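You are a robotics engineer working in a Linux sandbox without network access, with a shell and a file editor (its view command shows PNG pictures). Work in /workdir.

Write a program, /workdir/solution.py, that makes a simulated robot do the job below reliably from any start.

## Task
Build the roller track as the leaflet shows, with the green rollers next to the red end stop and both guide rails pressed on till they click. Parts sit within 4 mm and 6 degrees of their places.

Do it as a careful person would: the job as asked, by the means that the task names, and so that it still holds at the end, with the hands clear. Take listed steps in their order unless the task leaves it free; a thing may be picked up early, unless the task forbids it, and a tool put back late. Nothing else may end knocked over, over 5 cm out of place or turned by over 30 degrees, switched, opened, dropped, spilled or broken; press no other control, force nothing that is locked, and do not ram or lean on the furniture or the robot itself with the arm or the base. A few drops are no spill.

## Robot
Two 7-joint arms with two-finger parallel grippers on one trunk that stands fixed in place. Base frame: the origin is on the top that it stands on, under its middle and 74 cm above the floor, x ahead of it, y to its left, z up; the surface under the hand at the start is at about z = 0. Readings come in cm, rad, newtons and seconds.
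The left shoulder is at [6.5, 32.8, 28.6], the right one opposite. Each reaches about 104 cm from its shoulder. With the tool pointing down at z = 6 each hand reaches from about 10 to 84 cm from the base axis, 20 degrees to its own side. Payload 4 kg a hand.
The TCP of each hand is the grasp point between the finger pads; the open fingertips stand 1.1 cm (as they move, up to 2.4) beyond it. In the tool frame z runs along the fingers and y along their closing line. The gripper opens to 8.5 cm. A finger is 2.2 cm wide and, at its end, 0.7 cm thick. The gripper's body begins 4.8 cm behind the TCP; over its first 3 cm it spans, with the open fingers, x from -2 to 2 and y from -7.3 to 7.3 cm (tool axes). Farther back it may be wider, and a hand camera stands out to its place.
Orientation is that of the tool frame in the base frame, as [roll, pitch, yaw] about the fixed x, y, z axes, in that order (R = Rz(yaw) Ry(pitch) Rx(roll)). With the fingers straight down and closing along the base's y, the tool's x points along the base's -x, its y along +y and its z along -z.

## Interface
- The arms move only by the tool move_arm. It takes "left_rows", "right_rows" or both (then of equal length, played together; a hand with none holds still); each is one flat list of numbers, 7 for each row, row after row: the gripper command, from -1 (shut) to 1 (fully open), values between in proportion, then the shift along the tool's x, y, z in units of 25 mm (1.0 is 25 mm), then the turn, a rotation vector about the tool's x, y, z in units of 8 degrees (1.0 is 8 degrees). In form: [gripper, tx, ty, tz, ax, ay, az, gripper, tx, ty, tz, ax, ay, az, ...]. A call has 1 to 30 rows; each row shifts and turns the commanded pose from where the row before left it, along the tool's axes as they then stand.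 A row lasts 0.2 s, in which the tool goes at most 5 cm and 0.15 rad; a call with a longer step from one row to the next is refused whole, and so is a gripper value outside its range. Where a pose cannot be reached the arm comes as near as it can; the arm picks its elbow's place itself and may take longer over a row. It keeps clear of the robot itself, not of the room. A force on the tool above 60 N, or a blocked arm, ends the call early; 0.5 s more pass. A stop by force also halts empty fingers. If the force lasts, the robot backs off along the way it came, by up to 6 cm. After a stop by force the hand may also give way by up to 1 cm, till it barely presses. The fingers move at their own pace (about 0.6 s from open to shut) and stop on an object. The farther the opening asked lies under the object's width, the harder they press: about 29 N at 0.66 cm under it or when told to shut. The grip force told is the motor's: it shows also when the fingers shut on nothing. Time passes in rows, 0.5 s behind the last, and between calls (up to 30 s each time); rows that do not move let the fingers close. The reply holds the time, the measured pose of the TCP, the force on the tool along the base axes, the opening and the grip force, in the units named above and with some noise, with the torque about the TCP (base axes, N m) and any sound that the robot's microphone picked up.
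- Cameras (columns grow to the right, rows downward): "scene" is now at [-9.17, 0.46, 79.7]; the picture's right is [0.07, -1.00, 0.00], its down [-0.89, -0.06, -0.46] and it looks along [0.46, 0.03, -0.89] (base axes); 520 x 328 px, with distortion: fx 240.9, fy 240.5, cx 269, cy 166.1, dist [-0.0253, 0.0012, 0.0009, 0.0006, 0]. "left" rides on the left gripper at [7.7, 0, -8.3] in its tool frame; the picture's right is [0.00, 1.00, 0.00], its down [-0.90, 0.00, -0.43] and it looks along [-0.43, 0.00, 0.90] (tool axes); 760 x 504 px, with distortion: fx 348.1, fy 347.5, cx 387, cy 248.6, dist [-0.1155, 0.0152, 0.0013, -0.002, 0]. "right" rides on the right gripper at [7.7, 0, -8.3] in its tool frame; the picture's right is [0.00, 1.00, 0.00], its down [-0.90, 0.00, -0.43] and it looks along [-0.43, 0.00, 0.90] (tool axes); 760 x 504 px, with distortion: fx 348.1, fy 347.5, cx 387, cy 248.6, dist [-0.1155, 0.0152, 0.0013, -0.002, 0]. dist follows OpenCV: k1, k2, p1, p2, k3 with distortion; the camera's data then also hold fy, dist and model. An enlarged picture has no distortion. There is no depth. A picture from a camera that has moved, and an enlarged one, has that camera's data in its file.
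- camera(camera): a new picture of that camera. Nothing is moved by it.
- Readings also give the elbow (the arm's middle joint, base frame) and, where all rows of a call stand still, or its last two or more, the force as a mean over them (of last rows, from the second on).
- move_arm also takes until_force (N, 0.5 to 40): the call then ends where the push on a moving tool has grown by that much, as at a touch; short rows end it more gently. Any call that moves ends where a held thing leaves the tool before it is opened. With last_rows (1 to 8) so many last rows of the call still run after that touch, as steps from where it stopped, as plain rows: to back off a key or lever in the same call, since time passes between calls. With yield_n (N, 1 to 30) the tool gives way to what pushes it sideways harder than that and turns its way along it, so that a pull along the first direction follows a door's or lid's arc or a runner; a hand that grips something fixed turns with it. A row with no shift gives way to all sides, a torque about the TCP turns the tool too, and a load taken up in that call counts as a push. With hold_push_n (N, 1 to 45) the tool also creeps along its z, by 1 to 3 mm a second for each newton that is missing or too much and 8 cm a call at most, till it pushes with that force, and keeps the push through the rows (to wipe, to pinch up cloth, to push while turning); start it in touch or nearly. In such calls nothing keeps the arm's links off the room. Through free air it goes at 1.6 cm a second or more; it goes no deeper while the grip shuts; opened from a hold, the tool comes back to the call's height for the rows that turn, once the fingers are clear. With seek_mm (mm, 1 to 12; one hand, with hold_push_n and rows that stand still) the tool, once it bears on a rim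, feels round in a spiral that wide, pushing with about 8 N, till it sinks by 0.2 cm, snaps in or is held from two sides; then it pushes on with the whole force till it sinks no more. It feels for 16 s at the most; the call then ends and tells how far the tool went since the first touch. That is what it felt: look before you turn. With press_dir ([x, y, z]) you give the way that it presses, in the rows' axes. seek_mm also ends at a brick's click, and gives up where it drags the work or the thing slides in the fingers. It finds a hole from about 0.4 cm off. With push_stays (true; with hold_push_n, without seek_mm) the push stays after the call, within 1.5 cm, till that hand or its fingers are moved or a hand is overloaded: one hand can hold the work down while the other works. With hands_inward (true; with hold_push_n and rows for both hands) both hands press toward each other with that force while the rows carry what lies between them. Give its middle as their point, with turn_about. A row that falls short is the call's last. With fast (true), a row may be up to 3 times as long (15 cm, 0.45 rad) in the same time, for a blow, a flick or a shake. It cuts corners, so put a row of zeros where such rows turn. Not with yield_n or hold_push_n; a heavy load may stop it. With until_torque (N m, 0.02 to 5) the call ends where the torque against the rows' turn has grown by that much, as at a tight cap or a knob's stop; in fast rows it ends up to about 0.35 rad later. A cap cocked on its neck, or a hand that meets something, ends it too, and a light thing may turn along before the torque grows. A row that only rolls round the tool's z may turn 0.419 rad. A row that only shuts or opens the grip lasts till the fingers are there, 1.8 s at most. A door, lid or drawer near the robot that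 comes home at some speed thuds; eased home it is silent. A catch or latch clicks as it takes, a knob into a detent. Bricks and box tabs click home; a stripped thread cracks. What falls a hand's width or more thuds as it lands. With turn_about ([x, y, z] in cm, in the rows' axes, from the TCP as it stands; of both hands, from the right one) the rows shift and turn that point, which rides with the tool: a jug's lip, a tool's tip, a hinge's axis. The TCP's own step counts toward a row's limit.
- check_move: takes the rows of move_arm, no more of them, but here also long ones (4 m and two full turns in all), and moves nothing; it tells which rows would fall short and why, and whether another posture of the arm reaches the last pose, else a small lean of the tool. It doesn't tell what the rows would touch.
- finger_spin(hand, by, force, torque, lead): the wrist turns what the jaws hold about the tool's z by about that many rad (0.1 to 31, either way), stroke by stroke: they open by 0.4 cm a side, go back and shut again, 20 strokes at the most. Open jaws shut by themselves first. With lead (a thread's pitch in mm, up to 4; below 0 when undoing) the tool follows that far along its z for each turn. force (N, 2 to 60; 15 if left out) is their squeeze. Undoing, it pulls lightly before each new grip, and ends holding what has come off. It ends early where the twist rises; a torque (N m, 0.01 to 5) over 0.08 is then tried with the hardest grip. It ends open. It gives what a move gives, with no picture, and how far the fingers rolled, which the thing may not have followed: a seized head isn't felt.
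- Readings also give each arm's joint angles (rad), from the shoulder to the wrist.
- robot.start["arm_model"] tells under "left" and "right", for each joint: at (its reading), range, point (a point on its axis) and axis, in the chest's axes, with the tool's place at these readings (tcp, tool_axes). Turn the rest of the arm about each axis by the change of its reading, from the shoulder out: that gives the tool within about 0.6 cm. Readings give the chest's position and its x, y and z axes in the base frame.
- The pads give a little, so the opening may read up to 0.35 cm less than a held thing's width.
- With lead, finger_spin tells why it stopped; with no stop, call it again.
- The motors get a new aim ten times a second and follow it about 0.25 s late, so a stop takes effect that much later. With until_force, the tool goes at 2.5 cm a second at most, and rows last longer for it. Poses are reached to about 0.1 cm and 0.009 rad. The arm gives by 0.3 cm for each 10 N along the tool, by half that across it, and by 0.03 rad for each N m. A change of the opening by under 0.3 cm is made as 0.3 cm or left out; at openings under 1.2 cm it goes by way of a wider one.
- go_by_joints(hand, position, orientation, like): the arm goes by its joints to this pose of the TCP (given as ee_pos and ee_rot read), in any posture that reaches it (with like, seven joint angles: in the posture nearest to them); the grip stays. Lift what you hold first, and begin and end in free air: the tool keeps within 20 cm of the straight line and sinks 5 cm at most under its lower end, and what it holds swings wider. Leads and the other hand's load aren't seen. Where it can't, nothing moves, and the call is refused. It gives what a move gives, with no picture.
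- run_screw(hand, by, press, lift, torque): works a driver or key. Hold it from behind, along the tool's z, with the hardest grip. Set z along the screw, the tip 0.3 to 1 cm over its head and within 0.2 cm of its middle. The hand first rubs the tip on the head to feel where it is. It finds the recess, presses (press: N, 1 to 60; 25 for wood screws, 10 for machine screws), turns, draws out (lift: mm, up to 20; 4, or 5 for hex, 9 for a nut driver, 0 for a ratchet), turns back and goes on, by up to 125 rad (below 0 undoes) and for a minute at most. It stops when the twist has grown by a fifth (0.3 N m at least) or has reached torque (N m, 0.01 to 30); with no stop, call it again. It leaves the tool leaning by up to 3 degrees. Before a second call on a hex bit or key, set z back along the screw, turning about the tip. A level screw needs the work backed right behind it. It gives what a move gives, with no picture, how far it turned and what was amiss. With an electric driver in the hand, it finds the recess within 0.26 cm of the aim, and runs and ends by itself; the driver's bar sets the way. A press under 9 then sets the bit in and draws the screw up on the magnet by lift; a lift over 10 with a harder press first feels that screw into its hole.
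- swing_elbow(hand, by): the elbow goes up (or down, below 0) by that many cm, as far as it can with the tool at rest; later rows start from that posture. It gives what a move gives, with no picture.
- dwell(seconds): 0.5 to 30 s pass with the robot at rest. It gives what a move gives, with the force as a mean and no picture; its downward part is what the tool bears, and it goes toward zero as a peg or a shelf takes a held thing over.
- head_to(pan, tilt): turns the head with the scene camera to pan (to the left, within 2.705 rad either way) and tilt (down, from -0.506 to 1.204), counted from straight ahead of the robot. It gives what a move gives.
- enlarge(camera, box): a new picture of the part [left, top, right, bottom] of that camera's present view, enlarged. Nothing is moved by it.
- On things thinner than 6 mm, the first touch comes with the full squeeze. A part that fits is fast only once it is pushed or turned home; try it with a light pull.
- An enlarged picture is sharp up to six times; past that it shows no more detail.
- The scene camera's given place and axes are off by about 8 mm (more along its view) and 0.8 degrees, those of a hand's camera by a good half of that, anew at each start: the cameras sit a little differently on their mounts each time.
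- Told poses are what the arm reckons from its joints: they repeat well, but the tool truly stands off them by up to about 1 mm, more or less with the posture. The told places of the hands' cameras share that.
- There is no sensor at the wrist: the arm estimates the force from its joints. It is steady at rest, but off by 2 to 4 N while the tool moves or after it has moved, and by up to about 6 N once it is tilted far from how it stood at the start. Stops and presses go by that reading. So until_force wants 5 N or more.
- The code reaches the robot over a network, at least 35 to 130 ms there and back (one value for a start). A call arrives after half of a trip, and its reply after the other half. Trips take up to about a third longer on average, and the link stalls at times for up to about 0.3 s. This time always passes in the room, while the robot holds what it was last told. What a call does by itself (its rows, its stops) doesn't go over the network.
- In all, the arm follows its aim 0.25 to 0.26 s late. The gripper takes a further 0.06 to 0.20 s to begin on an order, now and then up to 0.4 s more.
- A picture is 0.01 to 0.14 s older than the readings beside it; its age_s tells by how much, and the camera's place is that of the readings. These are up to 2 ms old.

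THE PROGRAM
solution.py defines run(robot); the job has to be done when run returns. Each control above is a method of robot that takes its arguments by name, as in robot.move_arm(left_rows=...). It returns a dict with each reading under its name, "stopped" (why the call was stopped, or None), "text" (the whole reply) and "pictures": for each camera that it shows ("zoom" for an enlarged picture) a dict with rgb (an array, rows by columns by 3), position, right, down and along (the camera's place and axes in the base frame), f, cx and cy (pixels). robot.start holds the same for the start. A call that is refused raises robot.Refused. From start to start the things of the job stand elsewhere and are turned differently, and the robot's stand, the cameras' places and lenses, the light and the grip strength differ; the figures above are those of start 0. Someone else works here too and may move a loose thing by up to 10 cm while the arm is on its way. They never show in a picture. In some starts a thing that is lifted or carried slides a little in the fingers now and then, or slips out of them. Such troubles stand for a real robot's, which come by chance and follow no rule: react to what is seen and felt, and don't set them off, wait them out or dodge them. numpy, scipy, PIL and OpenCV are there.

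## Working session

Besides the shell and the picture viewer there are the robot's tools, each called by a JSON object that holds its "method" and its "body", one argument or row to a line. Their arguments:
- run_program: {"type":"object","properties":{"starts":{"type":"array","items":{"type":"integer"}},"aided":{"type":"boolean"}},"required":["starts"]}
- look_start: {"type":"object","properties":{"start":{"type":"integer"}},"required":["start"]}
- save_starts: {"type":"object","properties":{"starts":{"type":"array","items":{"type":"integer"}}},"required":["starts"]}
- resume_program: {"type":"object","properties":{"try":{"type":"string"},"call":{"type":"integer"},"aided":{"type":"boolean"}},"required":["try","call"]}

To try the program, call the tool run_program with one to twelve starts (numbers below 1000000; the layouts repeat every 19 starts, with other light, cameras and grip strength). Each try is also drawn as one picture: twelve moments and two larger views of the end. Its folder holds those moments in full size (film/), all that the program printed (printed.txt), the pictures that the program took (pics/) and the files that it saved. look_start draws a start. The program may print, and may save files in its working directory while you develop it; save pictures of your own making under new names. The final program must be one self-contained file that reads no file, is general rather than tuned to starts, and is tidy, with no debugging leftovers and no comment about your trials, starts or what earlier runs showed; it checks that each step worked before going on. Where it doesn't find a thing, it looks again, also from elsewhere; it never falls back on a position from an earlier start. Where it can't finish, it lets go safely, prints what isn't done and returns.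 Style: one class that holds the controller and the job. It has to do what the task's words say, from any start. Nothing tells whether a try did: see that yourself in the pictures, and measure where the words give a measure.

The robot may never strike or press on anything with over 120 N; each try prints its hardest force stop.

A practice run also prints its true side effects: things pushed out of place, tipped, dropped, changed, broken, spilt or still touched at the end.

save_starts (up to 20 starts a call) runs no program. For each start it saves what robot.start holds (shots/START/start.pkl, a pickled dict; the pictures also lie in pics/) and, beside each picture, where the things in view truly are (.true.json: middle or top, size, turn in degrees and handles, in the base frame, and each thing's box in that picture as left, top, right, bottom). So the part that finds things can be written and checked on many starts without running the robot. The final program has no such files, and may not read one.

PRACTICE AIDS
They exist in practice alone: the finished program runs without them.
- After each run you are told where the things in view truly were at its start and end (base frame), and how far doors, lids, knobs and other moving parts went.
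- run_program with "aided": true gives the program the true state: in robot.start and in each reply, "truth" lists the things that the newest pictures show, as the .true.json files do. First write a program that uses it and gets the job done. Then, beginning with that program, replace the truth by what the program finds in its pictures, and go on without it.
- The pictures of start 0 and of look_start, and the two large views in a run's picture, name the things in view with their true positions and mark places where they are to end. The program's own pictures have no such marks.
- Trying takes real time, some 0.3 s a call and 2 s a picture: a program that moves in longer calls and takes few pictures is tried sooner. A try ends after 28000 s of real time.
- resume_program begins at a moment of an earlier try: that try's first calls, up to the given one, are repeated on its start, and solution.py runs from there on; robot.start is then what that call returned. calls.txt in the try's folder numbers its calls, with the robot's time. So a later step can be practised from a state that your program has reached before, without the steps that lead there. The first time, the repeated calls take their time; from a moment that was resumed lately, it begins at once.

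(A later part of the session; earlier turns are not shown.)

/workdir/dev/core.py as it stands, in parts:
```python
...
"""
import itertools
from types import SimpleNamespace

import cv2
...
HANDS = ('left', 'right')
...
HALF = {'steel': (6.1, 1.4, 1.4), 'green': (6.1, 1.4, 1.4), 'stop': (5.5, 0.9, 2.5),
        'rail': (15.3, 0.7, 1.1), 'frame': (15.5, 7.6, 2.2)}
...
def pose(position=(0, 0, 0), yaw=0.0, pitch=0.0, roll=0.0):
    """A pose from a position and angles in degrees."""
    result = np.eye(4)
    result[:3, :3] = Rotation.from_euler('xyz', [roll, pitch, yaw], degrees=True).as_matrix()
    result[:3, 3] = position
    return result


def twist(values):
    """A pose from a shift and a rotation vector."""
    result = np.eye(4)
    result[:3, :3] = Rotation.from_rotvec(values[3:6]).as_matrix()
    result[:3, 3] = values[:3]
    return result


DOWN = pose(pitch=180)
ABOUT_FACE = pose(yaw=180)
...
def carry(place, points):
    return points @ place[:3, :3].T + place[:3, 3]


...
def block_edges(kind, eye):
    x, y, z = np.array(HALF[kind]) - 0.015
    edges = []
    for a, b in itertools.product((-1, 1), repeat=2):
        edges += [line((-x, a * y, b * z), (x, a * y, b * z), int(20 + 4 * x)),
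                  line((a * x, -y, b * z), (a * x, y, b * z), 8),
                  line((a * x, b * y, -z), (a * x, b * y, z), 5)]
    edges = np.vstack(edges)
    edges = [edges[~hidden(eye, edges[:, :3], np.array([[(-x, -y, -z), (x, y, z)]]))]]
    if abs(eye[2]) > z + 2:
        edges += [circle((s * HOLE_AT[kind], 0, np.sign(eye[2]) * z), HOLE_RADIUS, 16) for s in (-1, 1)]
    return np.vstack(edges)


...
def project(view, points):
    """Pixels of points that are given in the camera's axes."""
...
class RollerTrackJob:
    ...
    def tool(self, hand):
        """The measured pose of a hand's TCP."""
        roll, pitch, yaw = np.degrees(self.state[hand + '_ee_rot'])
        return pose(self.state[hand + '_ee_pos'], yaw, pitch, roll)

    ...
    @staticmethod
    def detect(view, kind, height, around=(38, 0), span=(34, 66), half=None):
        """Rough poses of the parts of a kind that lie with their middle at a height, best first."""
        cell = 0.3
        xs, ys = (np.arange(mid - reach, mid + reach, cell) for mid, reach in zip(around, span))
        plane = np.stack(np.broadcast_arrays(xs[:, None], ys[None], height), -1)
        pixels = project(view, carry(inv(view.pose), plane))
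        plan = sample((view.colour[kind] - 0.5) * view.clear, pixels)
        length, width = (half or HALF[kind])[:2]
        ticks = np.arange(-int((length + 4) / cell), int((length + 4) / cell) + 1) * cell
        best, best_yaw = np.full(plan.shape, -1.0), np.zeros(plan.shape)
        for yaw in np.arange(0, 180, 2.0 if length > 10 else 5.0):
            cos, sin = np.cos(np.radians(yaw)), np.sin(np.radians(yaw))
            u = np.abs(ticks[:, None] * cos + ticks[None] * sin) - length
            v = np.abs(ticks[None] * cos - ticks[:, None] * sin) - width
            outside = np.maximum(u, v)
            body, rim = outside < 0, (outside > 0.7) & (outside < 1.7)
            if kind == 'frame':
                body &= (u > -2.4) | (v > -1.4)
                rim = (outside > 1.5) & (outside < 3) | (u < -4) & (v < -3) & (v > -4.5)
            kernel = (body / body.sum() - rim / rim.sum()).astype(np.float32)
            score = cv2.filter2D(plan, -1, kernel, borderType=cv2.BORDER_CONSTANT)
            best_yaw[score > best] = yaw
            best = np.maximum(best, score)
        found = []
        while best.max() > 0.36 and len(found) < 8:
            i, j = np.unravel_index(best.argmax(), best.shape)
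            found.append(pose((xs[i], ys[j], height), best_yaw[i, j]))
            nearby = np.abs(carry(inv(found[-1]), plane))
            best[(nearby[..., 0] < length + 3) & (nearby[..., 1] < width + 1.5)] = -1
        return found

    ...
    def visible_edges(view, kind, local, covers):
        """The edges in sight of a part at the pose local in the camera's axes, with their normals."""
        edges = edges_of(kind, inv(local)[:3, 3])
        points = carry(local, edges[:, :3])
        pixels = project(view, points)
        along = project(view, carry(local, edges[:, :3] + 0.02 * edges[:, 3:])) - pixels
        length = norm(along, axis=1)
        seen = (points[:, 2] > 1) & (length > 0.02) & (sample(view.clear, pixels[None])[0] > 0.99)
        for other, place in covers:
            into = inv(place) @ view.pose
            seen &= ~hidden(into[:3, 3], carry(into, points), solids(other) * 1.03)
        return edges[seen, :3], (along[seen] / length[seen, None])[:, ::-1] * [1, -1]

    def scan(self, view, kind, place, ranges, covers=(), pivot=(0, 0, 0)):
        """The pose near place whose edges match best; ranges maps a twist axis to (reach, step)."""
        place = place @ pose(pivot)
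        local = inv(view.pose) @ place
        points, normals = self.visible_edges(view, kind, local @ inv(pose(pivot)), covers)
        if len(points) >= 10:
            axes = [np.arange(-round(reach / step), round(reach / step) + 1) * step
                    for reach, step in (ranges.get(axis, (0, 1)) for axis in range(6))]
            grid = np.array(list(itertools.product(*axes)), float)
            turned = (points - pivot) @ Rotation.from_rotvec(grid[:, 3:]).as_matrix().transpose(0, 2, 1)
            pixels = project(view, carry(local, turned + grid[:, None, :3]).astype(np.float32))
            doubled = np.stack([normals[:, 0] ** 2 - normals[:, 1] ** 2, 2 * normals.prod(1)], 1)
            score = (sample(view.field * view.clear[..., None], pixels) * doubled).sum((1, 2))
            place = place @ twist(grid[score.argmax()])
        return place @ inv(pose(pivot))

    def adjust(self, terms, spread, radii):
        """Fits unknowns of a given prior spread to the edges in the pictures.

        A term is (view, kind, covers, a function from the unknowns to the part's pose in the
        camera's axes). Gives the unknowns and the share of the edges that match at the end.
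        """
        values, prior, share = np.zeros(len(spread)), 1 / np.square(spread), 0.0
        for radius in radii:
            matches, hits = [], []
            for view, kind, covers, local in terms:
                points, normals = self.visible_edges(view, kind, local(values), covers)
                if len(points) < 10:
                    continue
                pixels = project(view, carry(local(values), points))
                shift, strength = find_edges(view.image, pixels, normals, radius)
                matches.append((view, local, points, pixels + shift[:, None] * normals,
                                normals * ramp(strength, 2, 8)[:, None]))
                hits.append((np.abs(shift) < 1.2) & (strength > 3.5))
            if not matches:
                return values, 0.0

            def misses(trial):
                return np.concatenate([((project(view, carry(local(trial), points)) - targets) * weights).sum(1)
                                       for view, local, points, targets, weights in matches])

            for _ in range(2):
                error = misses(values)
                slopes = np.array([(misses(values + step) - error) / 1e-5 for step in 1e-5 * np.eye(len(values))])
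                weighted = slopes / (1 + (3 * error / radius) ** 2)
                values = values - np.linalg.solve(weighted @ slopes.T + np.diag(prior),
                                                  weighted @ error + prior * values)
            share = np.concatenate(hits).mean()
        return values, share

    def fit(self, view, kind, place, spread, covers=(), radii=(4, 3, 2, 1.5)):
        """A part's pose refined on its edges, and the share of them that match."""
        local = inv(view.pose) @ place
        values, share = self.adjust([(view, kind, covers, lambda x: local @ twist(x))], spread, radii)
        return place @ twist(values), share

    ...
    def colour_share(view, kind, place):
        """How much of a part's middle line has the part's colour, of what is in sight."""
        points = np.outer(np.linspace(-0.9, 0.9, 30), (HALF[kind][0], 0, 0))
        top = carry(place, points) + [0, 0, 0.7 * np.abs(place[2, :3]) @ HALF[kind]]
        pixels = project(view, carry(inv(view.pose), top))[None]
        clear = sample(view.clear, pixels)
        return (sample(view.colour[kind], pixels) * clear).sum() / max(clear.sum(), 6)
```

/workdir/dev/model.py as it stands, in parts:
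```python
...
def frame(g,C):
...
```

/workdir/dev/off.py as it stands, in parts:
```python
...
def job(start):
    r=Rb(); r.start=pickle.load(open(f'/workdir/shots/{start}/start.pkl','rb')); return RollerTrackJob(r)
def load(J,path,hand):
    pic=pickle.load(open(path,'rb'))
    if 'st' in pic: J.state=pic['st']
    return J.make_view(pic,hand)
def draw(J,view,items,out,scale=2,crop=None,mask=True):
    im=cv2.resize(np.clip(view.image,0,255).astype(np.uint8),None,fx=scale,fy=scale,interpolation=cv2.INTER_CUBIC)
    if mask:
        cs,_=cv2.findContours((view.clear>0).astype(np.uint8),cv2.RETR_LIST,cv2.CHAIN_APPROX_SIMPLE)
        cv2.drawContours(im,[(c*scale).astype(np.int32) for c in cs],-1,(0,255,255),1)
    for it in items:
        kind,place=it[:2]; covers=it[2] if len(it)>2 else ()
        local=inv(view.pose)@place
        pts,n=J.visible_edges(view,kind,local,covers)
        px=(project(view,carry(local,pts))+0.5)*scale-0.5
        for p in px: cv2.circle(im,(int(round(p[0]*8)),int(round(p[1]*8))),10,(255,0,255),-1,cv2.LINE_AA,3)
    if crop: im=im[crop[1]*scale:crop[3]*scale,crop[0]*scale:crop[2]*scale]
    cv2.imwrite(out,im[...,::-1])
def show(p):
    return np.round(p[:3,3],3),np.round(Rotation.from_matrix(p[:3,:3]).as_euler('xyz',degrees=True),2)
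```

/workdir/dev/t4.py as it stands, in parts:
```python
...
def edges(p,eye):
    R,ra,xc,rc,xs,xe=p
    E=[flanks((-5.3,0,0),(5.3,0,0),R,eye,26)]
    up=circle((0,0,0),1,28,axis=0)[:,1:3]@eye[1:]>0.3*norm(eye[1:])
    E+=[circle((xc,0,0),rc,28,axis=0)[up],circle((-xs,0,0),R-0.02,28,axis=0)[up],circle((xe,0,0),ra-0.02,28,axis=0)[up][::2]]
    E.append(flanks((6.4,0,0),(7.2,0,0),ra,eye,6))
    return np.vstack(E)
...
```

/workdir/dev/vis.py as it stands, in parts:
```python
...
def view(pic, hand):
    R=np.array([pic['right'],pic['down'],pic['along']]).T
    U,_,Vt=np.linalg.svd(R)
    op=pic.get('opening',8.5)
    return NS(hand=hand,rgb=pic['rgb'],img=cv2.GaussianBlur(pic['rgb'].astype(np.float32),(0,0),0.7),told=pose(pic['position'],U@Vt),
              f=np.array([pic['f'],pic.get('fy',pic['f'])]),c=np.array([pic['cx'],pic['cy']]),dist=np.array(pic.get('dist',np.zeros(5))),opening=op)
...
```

View /tmp/m.png

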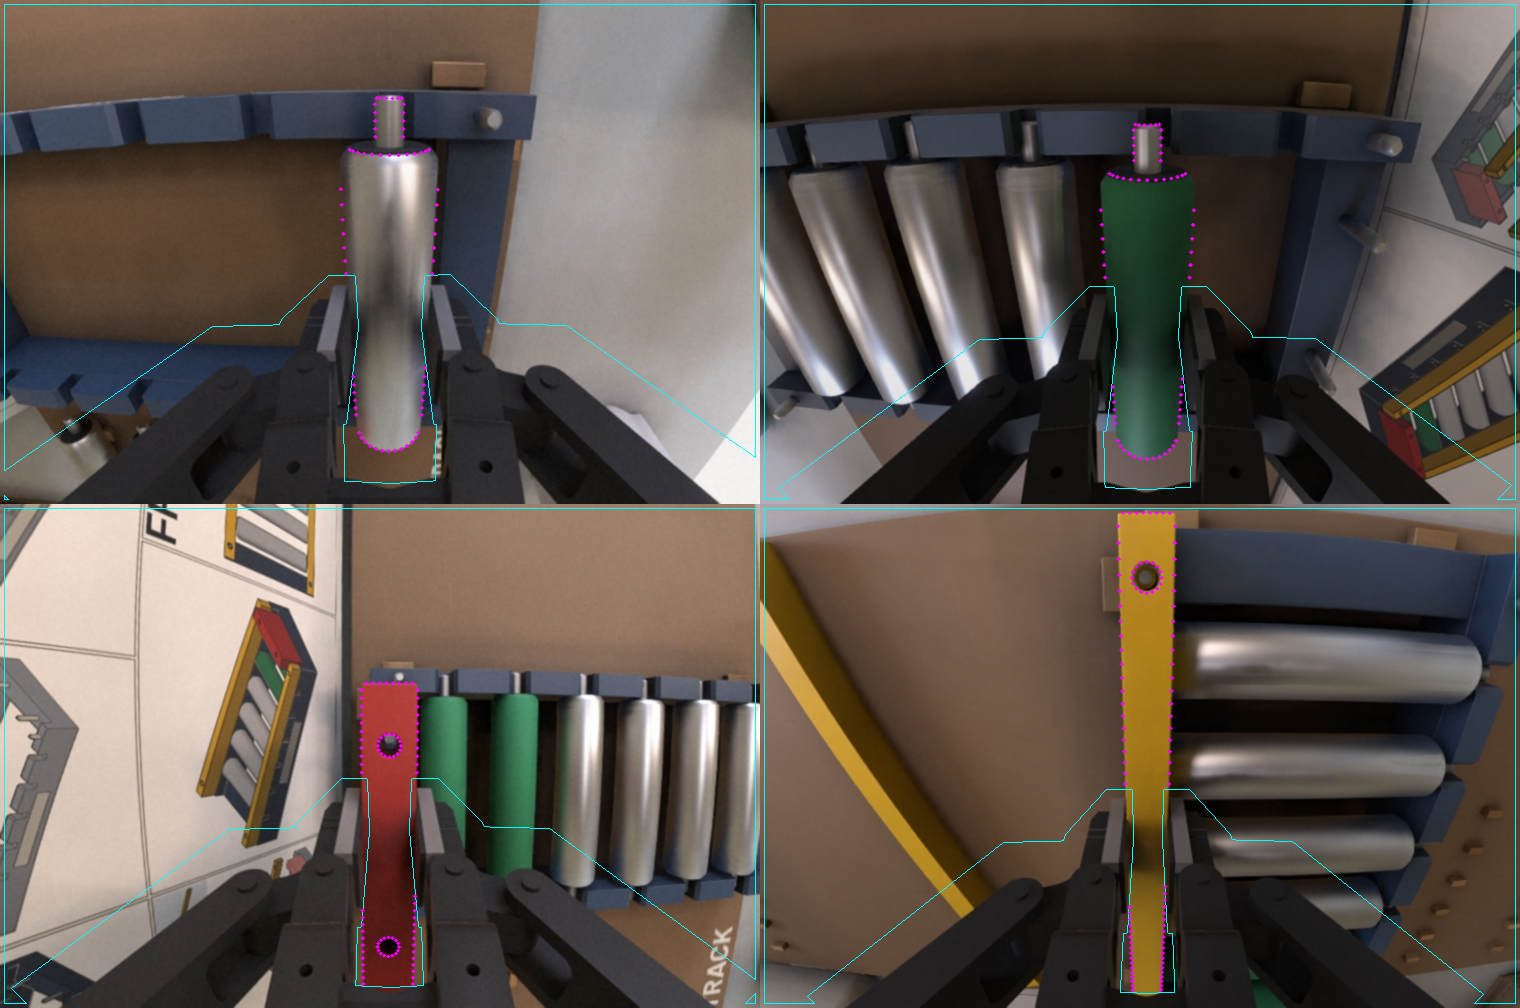

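```bash
cd /workdir/dev; python - <<'E'
s=open('core.py').read()
s=s.replace("x, y, z = np.array(HALF[kind]) - 0.015","x, y, z = HALF[kind]")
s=s.replace("import itertools\n","import itertools\nimport re\n")
s+='''
    def recognise(self, view, kind, around, span=(24, 24)):
        """The poses of the parts of a kind that lie in a picture, other than the fitted ones."""
        covers, found = self.covers(view.camera, frame=True), []
        for rough in self.detect(view, kind, self.board + HALF[kind][2], around, span):
            place = self.scan(view, kind, rough, {0: (2.4, 0.2), 1: (1.5, 0.15), 5: (0.09, 0.015)}, covers)
            place, share = self.fit(view, kind, place, (1, 1, 0.05, 0.003, 0.003, 0.1), covers)
            if self.convincing(view, kind, place, share) and all(
                    norm(place[:3, 3] - other[:3, 3]) > 1.2 for other in found + [p for _, p in covers]):
                found.append(place)
        return found

    def convincing(self, view, kind, place, share):
        return share > 0.6 and self.colour_share(view, kind, place) > 0.5

    def covers(self, hand, frame=False, but=None):
        """The fitted parts, and the frame if asked, as things that can hide an edge."""
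        things = [(kind, self.frame[hand] @ seat) for step, (kind, seat) in self.fitted.items() if step != but]
        return things + [('frame', self.frame[hand])] * frame
'''
open('core.py','w').write(s)
E
cat > t5.py <<'E'
from off import *
import glob
for start in (0,2,5):
    J=job(start); J.board=1.2
    th=json.load(open(f'../shots/{start}/pics/000_scene.true.json'))['things']
    F=pose([t for t in th if t['name']=='track frame'][0]['centre']); F[2,3]=1.2
    for hand in HANDS:
        views=[load(J,f'../runs/005_start{start}/{hand}{i}.pkl',hand) for i in range(9)]
        if start==0:
            for v in views: print(show(v.tool@DOWN))
        for v in views[:3]:
            t0=time.time()
            r=J.detect(v,'frame',3.4,F[:2,3],(10,10))
            if not r: print('none'); continue
            r=r[0]; r[2,3]=1.2
            p=J.scan(v,'frame',r,{0:(2.1,.3),1:(2.1,.3),5:(0.07,0.0175)})
            p,sh=J.fit(v,'frame',p,(1,1,1,.03,.03,.1),radii=(6,4,3,2))
            print(start,hand,show(r),show(p),round(sh,2),round(time.time()-t0,2))
        J.frame[hand]=F
        for sel in ([0,1,2,3,4,5,6,7,8],[0,2,4,6,8],[1,3,5,7]):
            t0=time.time()
            terms=[(views[i],'frame',(),lambda x,v=views[i]: inv(v.tool@J.told_mount[hand]@twist(x[:6]))@F@twist(x[6:])) for i in sel]
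            x,sh=J.adjust(terms,np.r_[.4,.4,.6,.01,.01,.01,1,1,.3,.002,.002,.03],(12,8,5,3,2,1.5))
            print('   ',np.round(x[:3],2),np.round(np.degrees(x[3:6]),2),np.round(x[6:9],2),np.round(np.degrees(x[9:]),2),round(sh,2),round(time.time()-t0,1))
            if len(sel)==9: X=x
        J.mount[hand]=J.told_mount[hand]@twist(X[:6])
        for f in sorted(glob.glob(f'../runs/005_start{start}/{hand[0]}p*.pkl')):
            v=load(J,f,hand); s=f'{f[-7:]} {np.round(v.tool[:3,3])}'; t0=time.time()
            for kind,nm in [('steel','steel roller'),('green','green brake roller'),('stop','end stop'),('rail','guide rail')]:
                T=np.array([t['centre'] for t in th if t['name']==nm])
                r=J.recognise(v,kind,v.tool[:2,3])
                s+=f' | {kind} '+' '.join(f'{norm(T-p[:3,3],axis=1).min():.2f}' for p in r)
            print(s,round(time.time()-t0,1))
E
OMP_NUM_THREADS=1 python t5.py
```

```text
(array([32.514, 16.925, 21.894]), array([-0.1 , -0.1 , 89.71]))
(array([32.585, 16.913, 21.915]), array([-1.4000e-01,  4.0000e-02,  1.7984e+02]))
(array([32.613, 16.964, 22.045]), array([ 8.000e-02, -1.100e-01, -8.976e+01]))
(array([32.464, 14.917, 15.876]), array([-2.000e-02,  2.004e+01, -9.018e+01]))
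(array([24.564, 14.882, 14.015]), array([ 3.9000e-01, -1.1000e-01, -1.7984e+02]))
(array([40.564, 14.879, 14.097]), array([  0.22,  20.02, 179.73]))
(array([40.476, 14.929, 14.075]), array([ 0.1 , 20.06, 89.74]))
(array([24.436, 14.955, 13.993]), array([ 0.23, -0.24, 90.08]))
(array([32.523, 14.913, 15.892]), array([  0.59, -25.22,  89.9 ]))
0 left (array([30.9, 14.9,  1.2]), array([0., 0., 0.])) (array([32.369, 14.817,  0.697]), array([-0.24, -0.31,  0.16])) 0.83 0.39
none
0 left (array([30.9, 14.9,  1.2]), array([0., 0., 0.])) (array([32.581, 15.025,  0.729]), array([ 0.28, -0.38,  0.21])) 0.9 0.3
    [-0.01  0.14 -0.29] [-0.19 -0.22  0.14] [-0.  -0.1 -0.1] [-0.03 -0.01 -0.07] 0.85 0.5
    [-0.04  0.21 -0.31] [-0.1  -0.16  0.07] [ 0.   -0.09 -0.07] [-0.02 -0.03  0.03] 0.85 0.2
    [ 0.14  0.14 -0.34] [-0.24 -0.46  0.28] [-0.01 -0.14 -0.03] [ 0.04 -0.03 -0.28] 0.86 0.2
lp0.pkl [39. 35. 20.] | steel 0.05 0.07 | green 0.06 | stop 0.12 | rail  1.2
lp1.pkl [26. 37. 14.] | steel 0.07 0.05 14.30 | green 0.34 | stop 0.11 | rail  1.2
lp2.pkl [38. 35. 12.] | steel 0.04 0.08 | green 0.08 | stop 0.12 | rail  1.2
(array([32.439, 12.932, 22.068]), array([ 1.700e-01, -6.000e-02, -9.002e+01]))
(array([32.428, 12.854, 22.073]), array([-2.3000e-01,  1.3000e-01, -1.7969e+02]))
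(array([32.35 , 13.231, 22.09 ]), array([-9.00e-02, -8.00e-02,  8.99e+01]))
(array([32.383, 15.034, 15.913]), array([ 0.26, 20.18, 90.15]))
(array([24.415, 15.054, 14.014]), array([ 6.0000e-02, -1.0000e-01,  1.7999e+02]))
(array([40.358, 14.806, 13.893]), array([1.000e-01, 1.953e+01, 1.799e+02]))
(array([40.415, 14.987, 14.027]), array([  0.66,  20.13, -89.84]))
(array([24.477, 14.864, 14.087]), array([ -0.3 ,   0.1 , -89.83]))
(array([30.736, 15.013, 15.548]), array([ -0.54, -19.34, -90.14]))
none
none
0 right (array([30.9, 15.5,  1.2]), array([0., 0., 0.])) (array([32.292, 15.464,  0.582]), array([-0.04, -0.22, -0.04])) 0.85 0.24
    [ 0.04 -0.24 -0.74] [-0.14 -0.29  0.12] [-0.07 -0.02 -0.02] [ 0.03 -0.05 -0.13] 0.86 0.3
    [ 0.08 -0.29 -0.69] [-0.17 -0.3  -0.1 ] [-0.06 -0.01 -0.08] [ 0.01 -0.05  0.06] 0.84 0.2
    [ 0.04 -0.29 -0.6 ] [-0.18 -0.26  0.13] [-0.08 -0.04 -0.15] [ 0.05  0.06 -0.12] 0.89 0.1
rp0.pkl [ 39. -29.  20.] | steel 0.12 | green 0.11 | stop  | rail 0.03 1.5
rp1.pkl [ 33. -16.  22.] | steel 21.14 0.18 0.14 | green 0.17 | stop  | rail 0.09 0.10 16.00 16.78 1.9
rp2.pkl [ 29. -16.  11.] | steel 0.12 | green  | stop  | rail 0.05 0.06 15.60 1.2
rp3.pkl [ 38. -16.  11.] | steel  | green 0.16 | stop  | rail 0.06 0.08 16.33 15.98 16.09 1.8
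2 left (array([33.6,  9.6,  1.2]), array([0., 0., 2.])) (array([31.927,  9.558,  1.392]), array([-0.26,  0.19,  0.08])) 0.82 0.26
none
2 left (array([30.9, 10.2,  1.2]), array([0., 0., 0.])) (array([33.224, 10.349,  1.364]), array([ 0.14, -1.07,  0.19])) 0.92 0.28
    [-0.26  0.15  0.35] [-0.2  -0.7  -0.21] [ 0.1  -0.04 -0.05] [ 0.03 -0.11  0.02] 0.86 0.4
    [-0.29  0.18  0.34] [-0.17 -0.65 -0.23] [ 0.1  -0.04 -0.04] [ 0.04 -0.12  0.05] 0.86 0.2
    [-0.2   0.17  0.34] [-0.15 -0.8  -0.17] [ 0.09 -0.05 -0.04] [ 0.04 -0.09 -0.04] 0.86 0.1
lp0.pkl [39. 30. 20.] | steel 0.10 0.08 | green 0.10 | stop 0.12 | rail  1.0
lp1.pkl [27. 32. 14.] | steel 0.14 0.14 | green 0.29 | stop 0.12 | rail  0.8
lp2.pkl [39. 30. 12.] | steel 0.06 0.10 18.04 | green 0.10 | stop 0.11 | rail  1.0
none
2 right (array([30.9,  9.9,  1.2]), array([0., 0., 0.])) (array([32.14 , 10.274,  1.442]), array([ 0.26, -0.54,  0.05])) 0.58 0.21
2 right (array([30.9, 10.2,  1.2]), array([0., 0., 0.])) (array([32.891,  9.829,  1.792]), array([ 0.2, -0.6, -0.1])) 0.76 0.2
    [ 0.3  -0.31  0.73] [-0.12  0.32  0.27] [-0.03 -0.12 -0.08] [-0.08  0.04 -0.09] 0.87 0.3
    [ 0.29 -0.29  0.72] [-0.09  0.33  0.29] [-0.04 -0.12 -0.08] [-0.06 -0.02 -0.09] 0.88 0.2
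    [ 0.36 -0.34  0.66] [-0.2   0.18  0.44] [-0.   -0.13  0.02] [-0.07  0.12 -0.33] 0.88 0.2
rp0.pkl [ 39. -34.  20.] | steel 0.14 0.11 | green 0.12 | stop  | rail 0.06 1.3
rp1.pkl [ 32. -21.  22.] | steel 0.17 0.22 22.92 | green 0.21 | stop  | rail 0.15 0.14 1.2
rp2.pkl [ 28. -21.  11.] | steel 0.23 | green 0.23 | stop  | rail 0.15 0.17 1.2
rp3.pkl [ 38. -21.  11.] | steel 0.22 | green 0.20 | stop  | rail 0.13 0.12 0.9
5 left (array([33.6, 15.2,  1.2]), array([0., 0., 2.])) (array([32.635, 15.099,  0.673]), array([-0.8 ,  0.  ,  0.72])) 0.74 0.2
5 left (array([33.6, 14.9,  1.2]), array([0., 0., 2.])) (array([32.109, 14.987,  0.53 ]), array([ 0.11, -0.15,  0.54])) 0.91 0.18
5 left (array([33.6, 14.6,  1.2]), array([0., 0., 2.])) (array([32.599, 14.862,  1.055]), array([ 0.6 , -0.94,  1.47])) 0.51 0.22
    [ 0.23 -0.04 -0.74] [-0.07 -0.26  0.4 ] [-0.08 -0.14 -0.02] [ 0.06 -0.02  0.12] 0.83 0.3
    [ 0.25 -0.07 -0.73] [-0.13 -0.28  0.31] [-0.09 -0.14 -0.02] [ 0.08 -0.09  0.21] 0.85 0.2
    [ 0.25  0.04 -0.94] [-0.03 -0.27  0.5 ] [-0.06 -0.18  0.2 ] [0.05 0.03 0.02] 0.84 0.1
lp0.pkl [38. 35. 20.] | steel 0.11 0.09 | green 0.10 | stop 0.21 | rail  1.0
lp1.pkl [26. 37. 14.] | steel 0.10 0.17 | green 0.42 | stop 0.20 | rail  0.9
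lp2.pkl [38. 35. 12.] | steel 0.06 0.07 | green 0.07 | stop 0.18 | rail  1.1
none
5 right (array([30.9, 14.9,  1.2]), array([0., 0., 0.])) (array([32.428, 15.305,  1.633]), array([-0.17, -0.08,  0.19])) 0.9 0.21
5 right (array([30.9, 15.2,  1.2]), array([0., 0., 0.])) (array([32.624, 15.031,  1.595]), array([ 0.41, -0.11,  0.12])) 0.8 0.2
    [ 0.4  -0.11  0.46] [ 0.17 -0.34  0.21] [-0.06  0.03 -0.08] [ 0.1  -0.09 -0.14] 0.83 0.3
    [ 0.36 -0.17  0.47] [ 0.06 -0.3   0.21] [-0.07  0.03 -0.12] [ 0.05 -0.14 -0.13] 0.85 0.2
    [ 0.34 -0.08  0.33] [ 0.13 -0.23  0.22] [-0.07  0.06  0.09] [ 0.04 -0.03 -0.11] 0.86 0.2
rp0.pkl [ 38. -29.  20.] | steel 0.11 0.08 | green 0.08 | stop  | rail 0.09 1.3
rp1.pkl [ 32. -16.  22.] | steel 0.17 0.22 21.15 5.08 | green 0.21 | stop  | rail 0.17 0.19 15.82 17.73 1.7
rp2.pkl [ 28. -16.  11.] | steel 0.23 22.32 27.14 | green  | stop  | rail 0.11 0.08 14.74 14.97 1.4
rp3.pkl [ 38. -16.  11.] | steel 0.09 | green 0.09 | stop  | rail 0.06 0.07 15.29 1.4
```

```bash
cd /workdir/dev; python - <<'E'
s=open('core.py').read()
s=s.replace("return edges[seen, :3], (along[seen] / length[seen, None])[:, ::-1] * [1, -1]","return edges[seen], (along[seen] / length[seen, None])[:, ::-1] * [1, -1]")
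s=s.replace('''        points, normals = self.visible_edges(view, kind, local @ inv(pose(pivot)), covers)
        if len(points) >= 10:''','''        edges, normals = self.visible_edges(view, kind, local @ inv(pose(pivot)), covers)
        if len(edges) >= 10:''')
s=s.replace("turned = (points - pivot) @","turned = (edges[:, :3] - pivot) @")
s=s.replace('''            matches, hits = [], []
''','''            matches, hits, lengthwise = [], [], []
''')
s=s.replace('''                points, normals = self.visible_edges(view, kind, local(values), covers)
                if len(points) < 10:
                    continue
''','''                edges, normals = self.visible_edges(view, kind, local(values), covers)
                if len(edges) < 10:
                    continue
                points = edges[:, :3]
''')
s=s.replace('''                hits.append((np.abs(shift) < 1.2) & (strength > 3.5))
''','''                hits += list((np.abs(shift) < 1.2) & (strength > 3.5))
                lengthwise += list(np.abs(edges[:, 3]) > 0.999)
''')
s=s.replace('''            share = np.concatenate(hits).mean()
''','''            groups = (np.array(lengthwise), ~np.array(lengthwise))
            share = min(np.sum(hits & group) / max(group.sum(), 14) for group in groups)
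''')
s=s.replace("Gives the unknowns and the share of the edges that match at the end.","Gives the unknowns and the share of the edges that match at the end:\n        that of the lengthwise or that of the crosswise edges, whichever is less.")
s=s.replace("def detect(view, kind, height, around=(38, 0), span=(34, 66), half=None):","def detect(view, kind, height, around=(38, 0), span=(34, 66), least=0.36):")
s=s.replace("length, width = (half or HALF[kind])[:2]","length, width = HALF[kind][:2]")
s=s.replace("while best.max() > 0.36","while best.max() > least")
open('core.py','w').write(s)
s=open('off.py').read()
s=s.replace("px=(project(view,carry(local,pts))","px=(project(view,carry(local,pts[:,:3]))")
open('off.py','w').write(s)
E
cat > t5.py <<'E'
from off import *
import glob
for start in (0,2,5):
    J=job(start); J.board=1.2
    th=json.load(open(f'../shots/{start}/pics/000_scene.true.json'))['things']
    F=pose([t for t in th if t['name']=='track frame'][0]['centre']); F[2,3]=1.2
    for hand in HANDS:
        views=[load(J,f'../runs/005_start{start}/{hand}{i}.pkl',hand) for i in range(9)]
        for v in views[:3]:
            t0=time.time()
            r=J.detect(v,'frame',4.6,F[:2,3],(10,10),0.1)
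            if not r: print('none'); continue
            r=r[0]; r[2,3]=1.2
            p=J.scan(v,'frame',r,{0:(2.7,.3),1:(1.8,.2),2:(0.8,0.8),5:(0.07,0.0175)})
            p,sh=J.fit(v,'frame',p,(1,1,1,.03,.03,.1),radii=(8,6,4,3,2))
            print(start,hand,show(r),show(p),round(sh,2),round(time.time()-t0,2))
        J.frame[hand]=F
        sel=range(9)
        terms=[(views[i],'frame',(),lambda x,v=views[i]: inv(v.tool@J.told_mount[hand]@twist(x[:6]))@F@twist(x[6:])) for i in sel]
        X,sh=J.adjust(terms,np.r_[.4,.4,.6,.01,.01,.01,1,1,.3,.002,.002,.03],(12,8,5,3,2,1.5))
        J.mount[hand]=J.told_mount[hand]@twist(X[:6]); F1=F@twist(X[6:])
        views=[load(J,f'../runs/005_start{start}/{hand}{i}.pkl',hand) for i in range(9)]
        print('   ends',[[round(J.fit(v,'frame',f,[1e-4]*6,radii=(1.5,))[1],2) for f in (F1,F1@ABOUT_FACE)] for v in views])
        for f in sorted(glob.glob(f'../runs/005_start{start}/{hand[0]}p*.pkl')):
            v=load(J,f,hand); s=f'{f[-7:]} {np.round(v.tool[:3,3])}'; t0=time.time()
            for kind,nm in [('steel','steel roller'),('green','green brake roller'),('stop','end stop'),('rail','guide rail')]:
                T=np.array([t['centre'] for t in th if t['name']==nm])
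                s+=f' | {kind} '
                for rough in J.detect(v,kind,1.2+HALF[kind][2],v.tool[:2,3],(24,24)):
                    place = J.scan(v, kind, rough, {0: (2.4, 0.2), 1: (1.5, 0.15), 5: (0.09, 0.015)})
                    place, share = J.fit(v, kind, place, (1, 1, 0.05, 0.003, 0.003, 0.1))
                    if share>0.3 or norm(T-place[:3,3],axis=1).min()<3: s+=f'{norm(T-place[:3,3],axis=1).min():.2f}({share:.2f},{J.colour_share(v,kind,place):.2f}) '
            print(s,round(time.time()-t0,1))
E
OMP_NUM_THREADS=1 python t5.py | sed 's/np.float64//g; s/array//g'
```

```text
0 left (([30.9, 14.9,  1.2]), ([0., 0., 0.])) (([32.371, 14.817,  0.695]), ([-0.24, -0.28,  0.15])) 0.8 0.99
0 left (([30.9, 14.6,  1.2]), ([0., 0., 0.])) (([32.622, 14.79 ,  0.781]), ([-0.2 , -0.41,  0.13])) 0.86 0.57
0 left (([33.6, 15.2,  1.2]), ([0., 0., 2.])) (([32.582, 15.025,  0.728]), ([ 0.28, -0.37,  0.2 ])) 0.85 0.59
   ends [[(0.8), (0.71)], [(0.85), (0.72)], [(0.85), (0.76)], [(0.81), (0.7)], [(0.78), (0.61)], [(0.79), (0.77)], [(0.8), (0.69)], [(0.74), (0.64)], [(0.79), (0.69)]]
lp0.pkl [39. 35. 20.] | steel 0.05(0.83,1.00) 0.07(0.86,1.00) 18.85(0.31,1.00)  | green 0.06(0.84,1.00)  | stop 0.12(0.94,1.00)  | rail  1.1
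lp1.pkl [26. 37. 14.] | steel 0.07(0.60,0.95) 0.05(0.42,1.00) 5.49(0.42,1.00) 11.81(0.47,0.97) 15.19(0.30,0.06)  | green 0.34(0.67,1.00)  | stop 0.11(1.00,0.97)  | rail  0.9
lp2.pkl [38. 35. 12.] | steel 0.04(0.74,1.00) 0.08(0.79,1.00)  | green 0.08(0.79,1.00)  | stop 0.19(0.23,1.00) 0.12(0.94,1.00)  | rail  1.1
0 right (([30.9, 14.6,  1.2]), ([0., 0., 0.])) (([32.501, 14.516,  0.598]), ([ 0.3 , -0.46,  0.13])) 0.89 0.81
0 right (([30.9, 14.9,  1.2]), ([0., 0., 0.])) (([31.977, 14.869,  0.615]), ([-0.21, -0.44,  0.11])) 0.9 0.53
0 right (([33.6, 15.2,  1.2]), ([0., 0., 2.])) (([32.295, 15.466,  0.578]), ([-0.07, -0.17, -0.02])) 0.82 0.58
   ends [[(0.86), (0.76)], [(0.89), (0.76)], [(0.8), (0.71)], [(0.84), (0.71)], [(0.73), (0.55)], [(0.83), (0.8)], [(0.85), (0.73)], [(0.72), (0.62)], [(0.77), (0.67)]]
rp0.pkl [ 39. -29.  20.] | steel 0.12(0.75,1.00) 0.29(0.39,1.00)  | green 0.11(0.82,1.00)  | stop  | rail 0.03(1.00,1.00)  1.5
rp1.pkl [ 33. -16.  22.] | steel 21.14(0.56,1.00) 0.18(0.70,1.00) 0.14(0.77,1.00) 9.72(0.55,0.97)  | green 0.17(0.89,1.00)  | stop  | rail 0.09(1.00,1.00) 0.10(0.75,1.00)  1.6
rp2.pkl [ 29. -16.  11.] | steel 0.12(0.75,1.00) 20.87(0.36,1.00)  | green 0.14(0.69,0.00)  | stop  | rail 0.05(0.84,0.97) 0.06(0.94,1.00)  1.2
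rp3.pkl [ 38. -16.  11.] | steel 19.28(0.35,0.00) 1.72(0.24,1.00) 2.23(0.06,1.00)  | green 0.16(0.92,0.78)  | stop  | rail 0.06(0.83,0.97) 0.08(0.94,0.96)  1.6
2 left (([30.9,  9.6,  1.2]), ([0., 0., 0.])) (([31.931,  9.557,  1.393]), ([-0.29,  0.22,  0.08])) 0.78 0.75
2 left (([30.9,  9.3,  1.2]), ([0., 0., 0.])) (([32.975,  9.326,  1.394]), ([-0.78, -0.45,  0.15])) 0.84 0.53
2 left (([30.9, 10.2,  1.2]), ([0., 0., 0.])) (([33.23 , 10.348,  1.363]), ([ 0.13, -1.02,  0.19])) 0.86 0.62
   ends [[(0.78), (0.69)], [(0.82), (0.72)], [(0.86), (0.77)], [(0.83), (0.71)], [(0.69), (0.58)], [(0.81), (0.8)], [(0.83), (0.77)], [(0.65), (0.58)], [(0.8), (0.68)]]
lp0.pkl [39. 30. 20.] | steel 0.10(0.86,1.00) 0.08(0.69,1.00)  | green 0.10(0.84,1.00)  | stop 0.12(0.93,1.00)  | rail  1.1
lp1.pkl [27. 32. 14.] | steel 0.14(0.26,1.00) 0.14(0.39,1.00) 5.66(0.39,1.00) 9.47(0.32,1.00)  | green 0.29(0.58,1.00)  | stop 0.12(1.00,1.00)  | rail  0.9
lp2.pkl [39. 30. 12.] | steel 0.06(0.71,1.00) 0.10(0.82,1.00)  | green 0.10(0.84,1.00)  | stop 1.67(0.13,0.00) 0.11(0.84,1.00)  | rail  1.0
2 right (([30.9,  9.9,  1.2]), ([0., 0., 0.])) (([31.928,  9.972,  1.884]), ([0.14, 0.16, 0.06])) 0.83 0.85
2 right (([30.9, 10.2,  1.2]), ([0., 0., 0.])) (([32.575, 10.359,  1.912]), ([ 0.27, -0.37, -0.01])) 0.84 0.54
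2 right (([30.9,  9.9,  1.2]), ([0., 0., 0.])) (([32.918,  9.786,  1.878]), ([-0.18, -0.72, -0.09])) 0.87 0.53
   ends [[(0.8), (0.73)], [(0.9), (0.79)], [(0.82), (0.73)], [(0.78), (0.67)], [(0.7), (0.59)], [(0.69), (0.67)], [(0.85), (0.79)], [(0.71), (0.62)], [(0.77), (0.67)]]
rp0.pkl [ 39. -34.  20.] | steel 0.14(0.94,1.00) 0.11(0.86,1.00) 6.48(0.42,1.00) 8.61(0.46,1.00)  | green 0.12(0.87,1.00)  | stop  | rail 0.06(0.94,0.98)  1.3
rp1.pkl [ 32. -21.  22.] | steel 0.17(0.83,1.00) 0.22(0.85,1.00) 22.92(0.77,1.00) 6.26(0.55,0.99) 14.37(0.39,1.00)  | green 0.21(0.82,1.00)  | stop  | rail 0.15(0.87,1.00) 0.14(1.00,1.00)  1.3
rp2.pkl [ 28. -21.  11.] | steel 0.23(0.96,1.00) 21.93(0.36,1.00) 2.61(0.38,0.93)  | green 0.23(0.86,1.00)  | stop  | rail 0.15(0.97,0.97) 0.17(0.94,1.00) 2.06(0.20,0.92)  1.2
rp3.pkl [ 38. -21.  11.] | steel 0.22(0.96,1.00) 17.99(0.36,0.18)  | green 0.20(0.92,0.92)  | stop  | rail 0.13(0.91,0.97) 0.12(0.79,0.97)  0.9
5 left (([33.6, 15.2,  1.2]), ([0., 0., 2.])) (([32.518, 15.149,  0.528]), ([-0.11, -0.22,  0.61])) 0.81 0.71
5 left (([30.9, 14.9,  1.2]), ([0., 0., 0.])) (([32.103, 14.986,  0.531]), ([ 0.08, -0.19,  0.55])) 0.9 0.46
5 left (([31.2, 14.6,  1.2]), ([0., 0., 2.])) (([32.285, 14.528,  0.505]), ([ 0.06, -0.16,  0.62])) 0.82 0.54
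   ends [[(0.8), (0.68)], [(0.89), (0.77)], [(0.85), (0.77)], [(0.76), (0.65)], [(0.78), (0.62)], [(0.37), (0.42)], [(0.82), (0.71)], [(0.72), (0.64)], [(0.76), (0.65)]]
lp0.pkl [38. 35. 20.] | steel 0.11(0.75,1.00) 0.09(0.75,1.00) 19.01(0.39,1.00) 13.50(0.35,1.00)  | green 0.10(0.87,1.00)  | stop 0.21(0.94,1.00)  | rail  1.1
lp1.pkl [26. 37. 14.] | steel 0.10(0.24,1.00) 0.17(0.44,1.00) 5.46(0.45,1.00)  | green 0.42(0.58,1.00)  | stop 0.20(1.00,0.99)  | rail  1.1
lp2.pkl [38. 35. 12.] | steel 0.06(0.74,1.00) 0.07(0.82,1.00) 15.50(0.31,1.00)  | green 0.07(0.89,1.00)  | stop 0.40(0.37,1.00) 0.18(0.87,1.00)  | rail  1.5
5 right (([30.9, 15.2,  1.2]), ([0., 0., 0.])) (([32.179, 15.05 ,  1.574]), ([-0.1 , -0.43,  0.17])) 0.79 1.05
5 right (([30.9, 15.2,  1.2]), ([0., 0., 0.])) (([32.428, 15.305,  1.634]), ([-0.16, -0.08,  0.19])) 0.84 0.59
5 right (([30.9, 14.9,  1.2]), ([0., 0., 0.])) (([32.623, 15.03 ,  1.599]), ([ 0.42, -0.14,  0.12])) 0.77 0.54
   ends [[(0.81), (0.73)], [(0.86), (0.72)], [(0.75), (0.68)], [(0.8), (0.67)], [(0.73), (0.59)], [(0.62), (0.65)], [(0.8), (0.72)], [(0.67), (0.59)], [(0.78), (0.7)]]
rp0.pkl [ 38. -29.  20.] | steel 0.11(0.83,1.00) 0.08(0.88,1.00) 8.53(0.31,1.00)  | green 0.08(0.92,1.00)  | stop  | rail 0.09(0.68,1.00)  1.2
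rp1.pkl [ 32. -16.  22.] | steel 0.17(0.81,1.00) 0.22(0.81,1.00) 21.15(0.44,1.00) 26.41(0.33,0.66) 5.08(0.56,1.00)  | green 0.21(0.87,1.00)  | stop  | rail 0.17(0.75,1.00) 0.19(0.91,1.00) 17.08(0.34,0.00)  1.6
rp2.pkl [ 28. -16.  11.] | steel 0.23(0.71,1.00) 8.69(0.36,1.00) 5.74(0.37,1.00) 22.32(0.61,1.00)  | green 0.21(0.79,0.33)  | stop  | rail 0.11(0.83,0.99) 0.08(0.78,0.97)  1.2
rp3.pkl [ 38. -16.  11.] | steel 0.09(0.89,1.00) 2.05(0.00,1.00)  | green 0.09(0.89,1.00)  | stop  | rail 0.06(0.70,0.97) 0.07(0.80,0.92)  1.3
```

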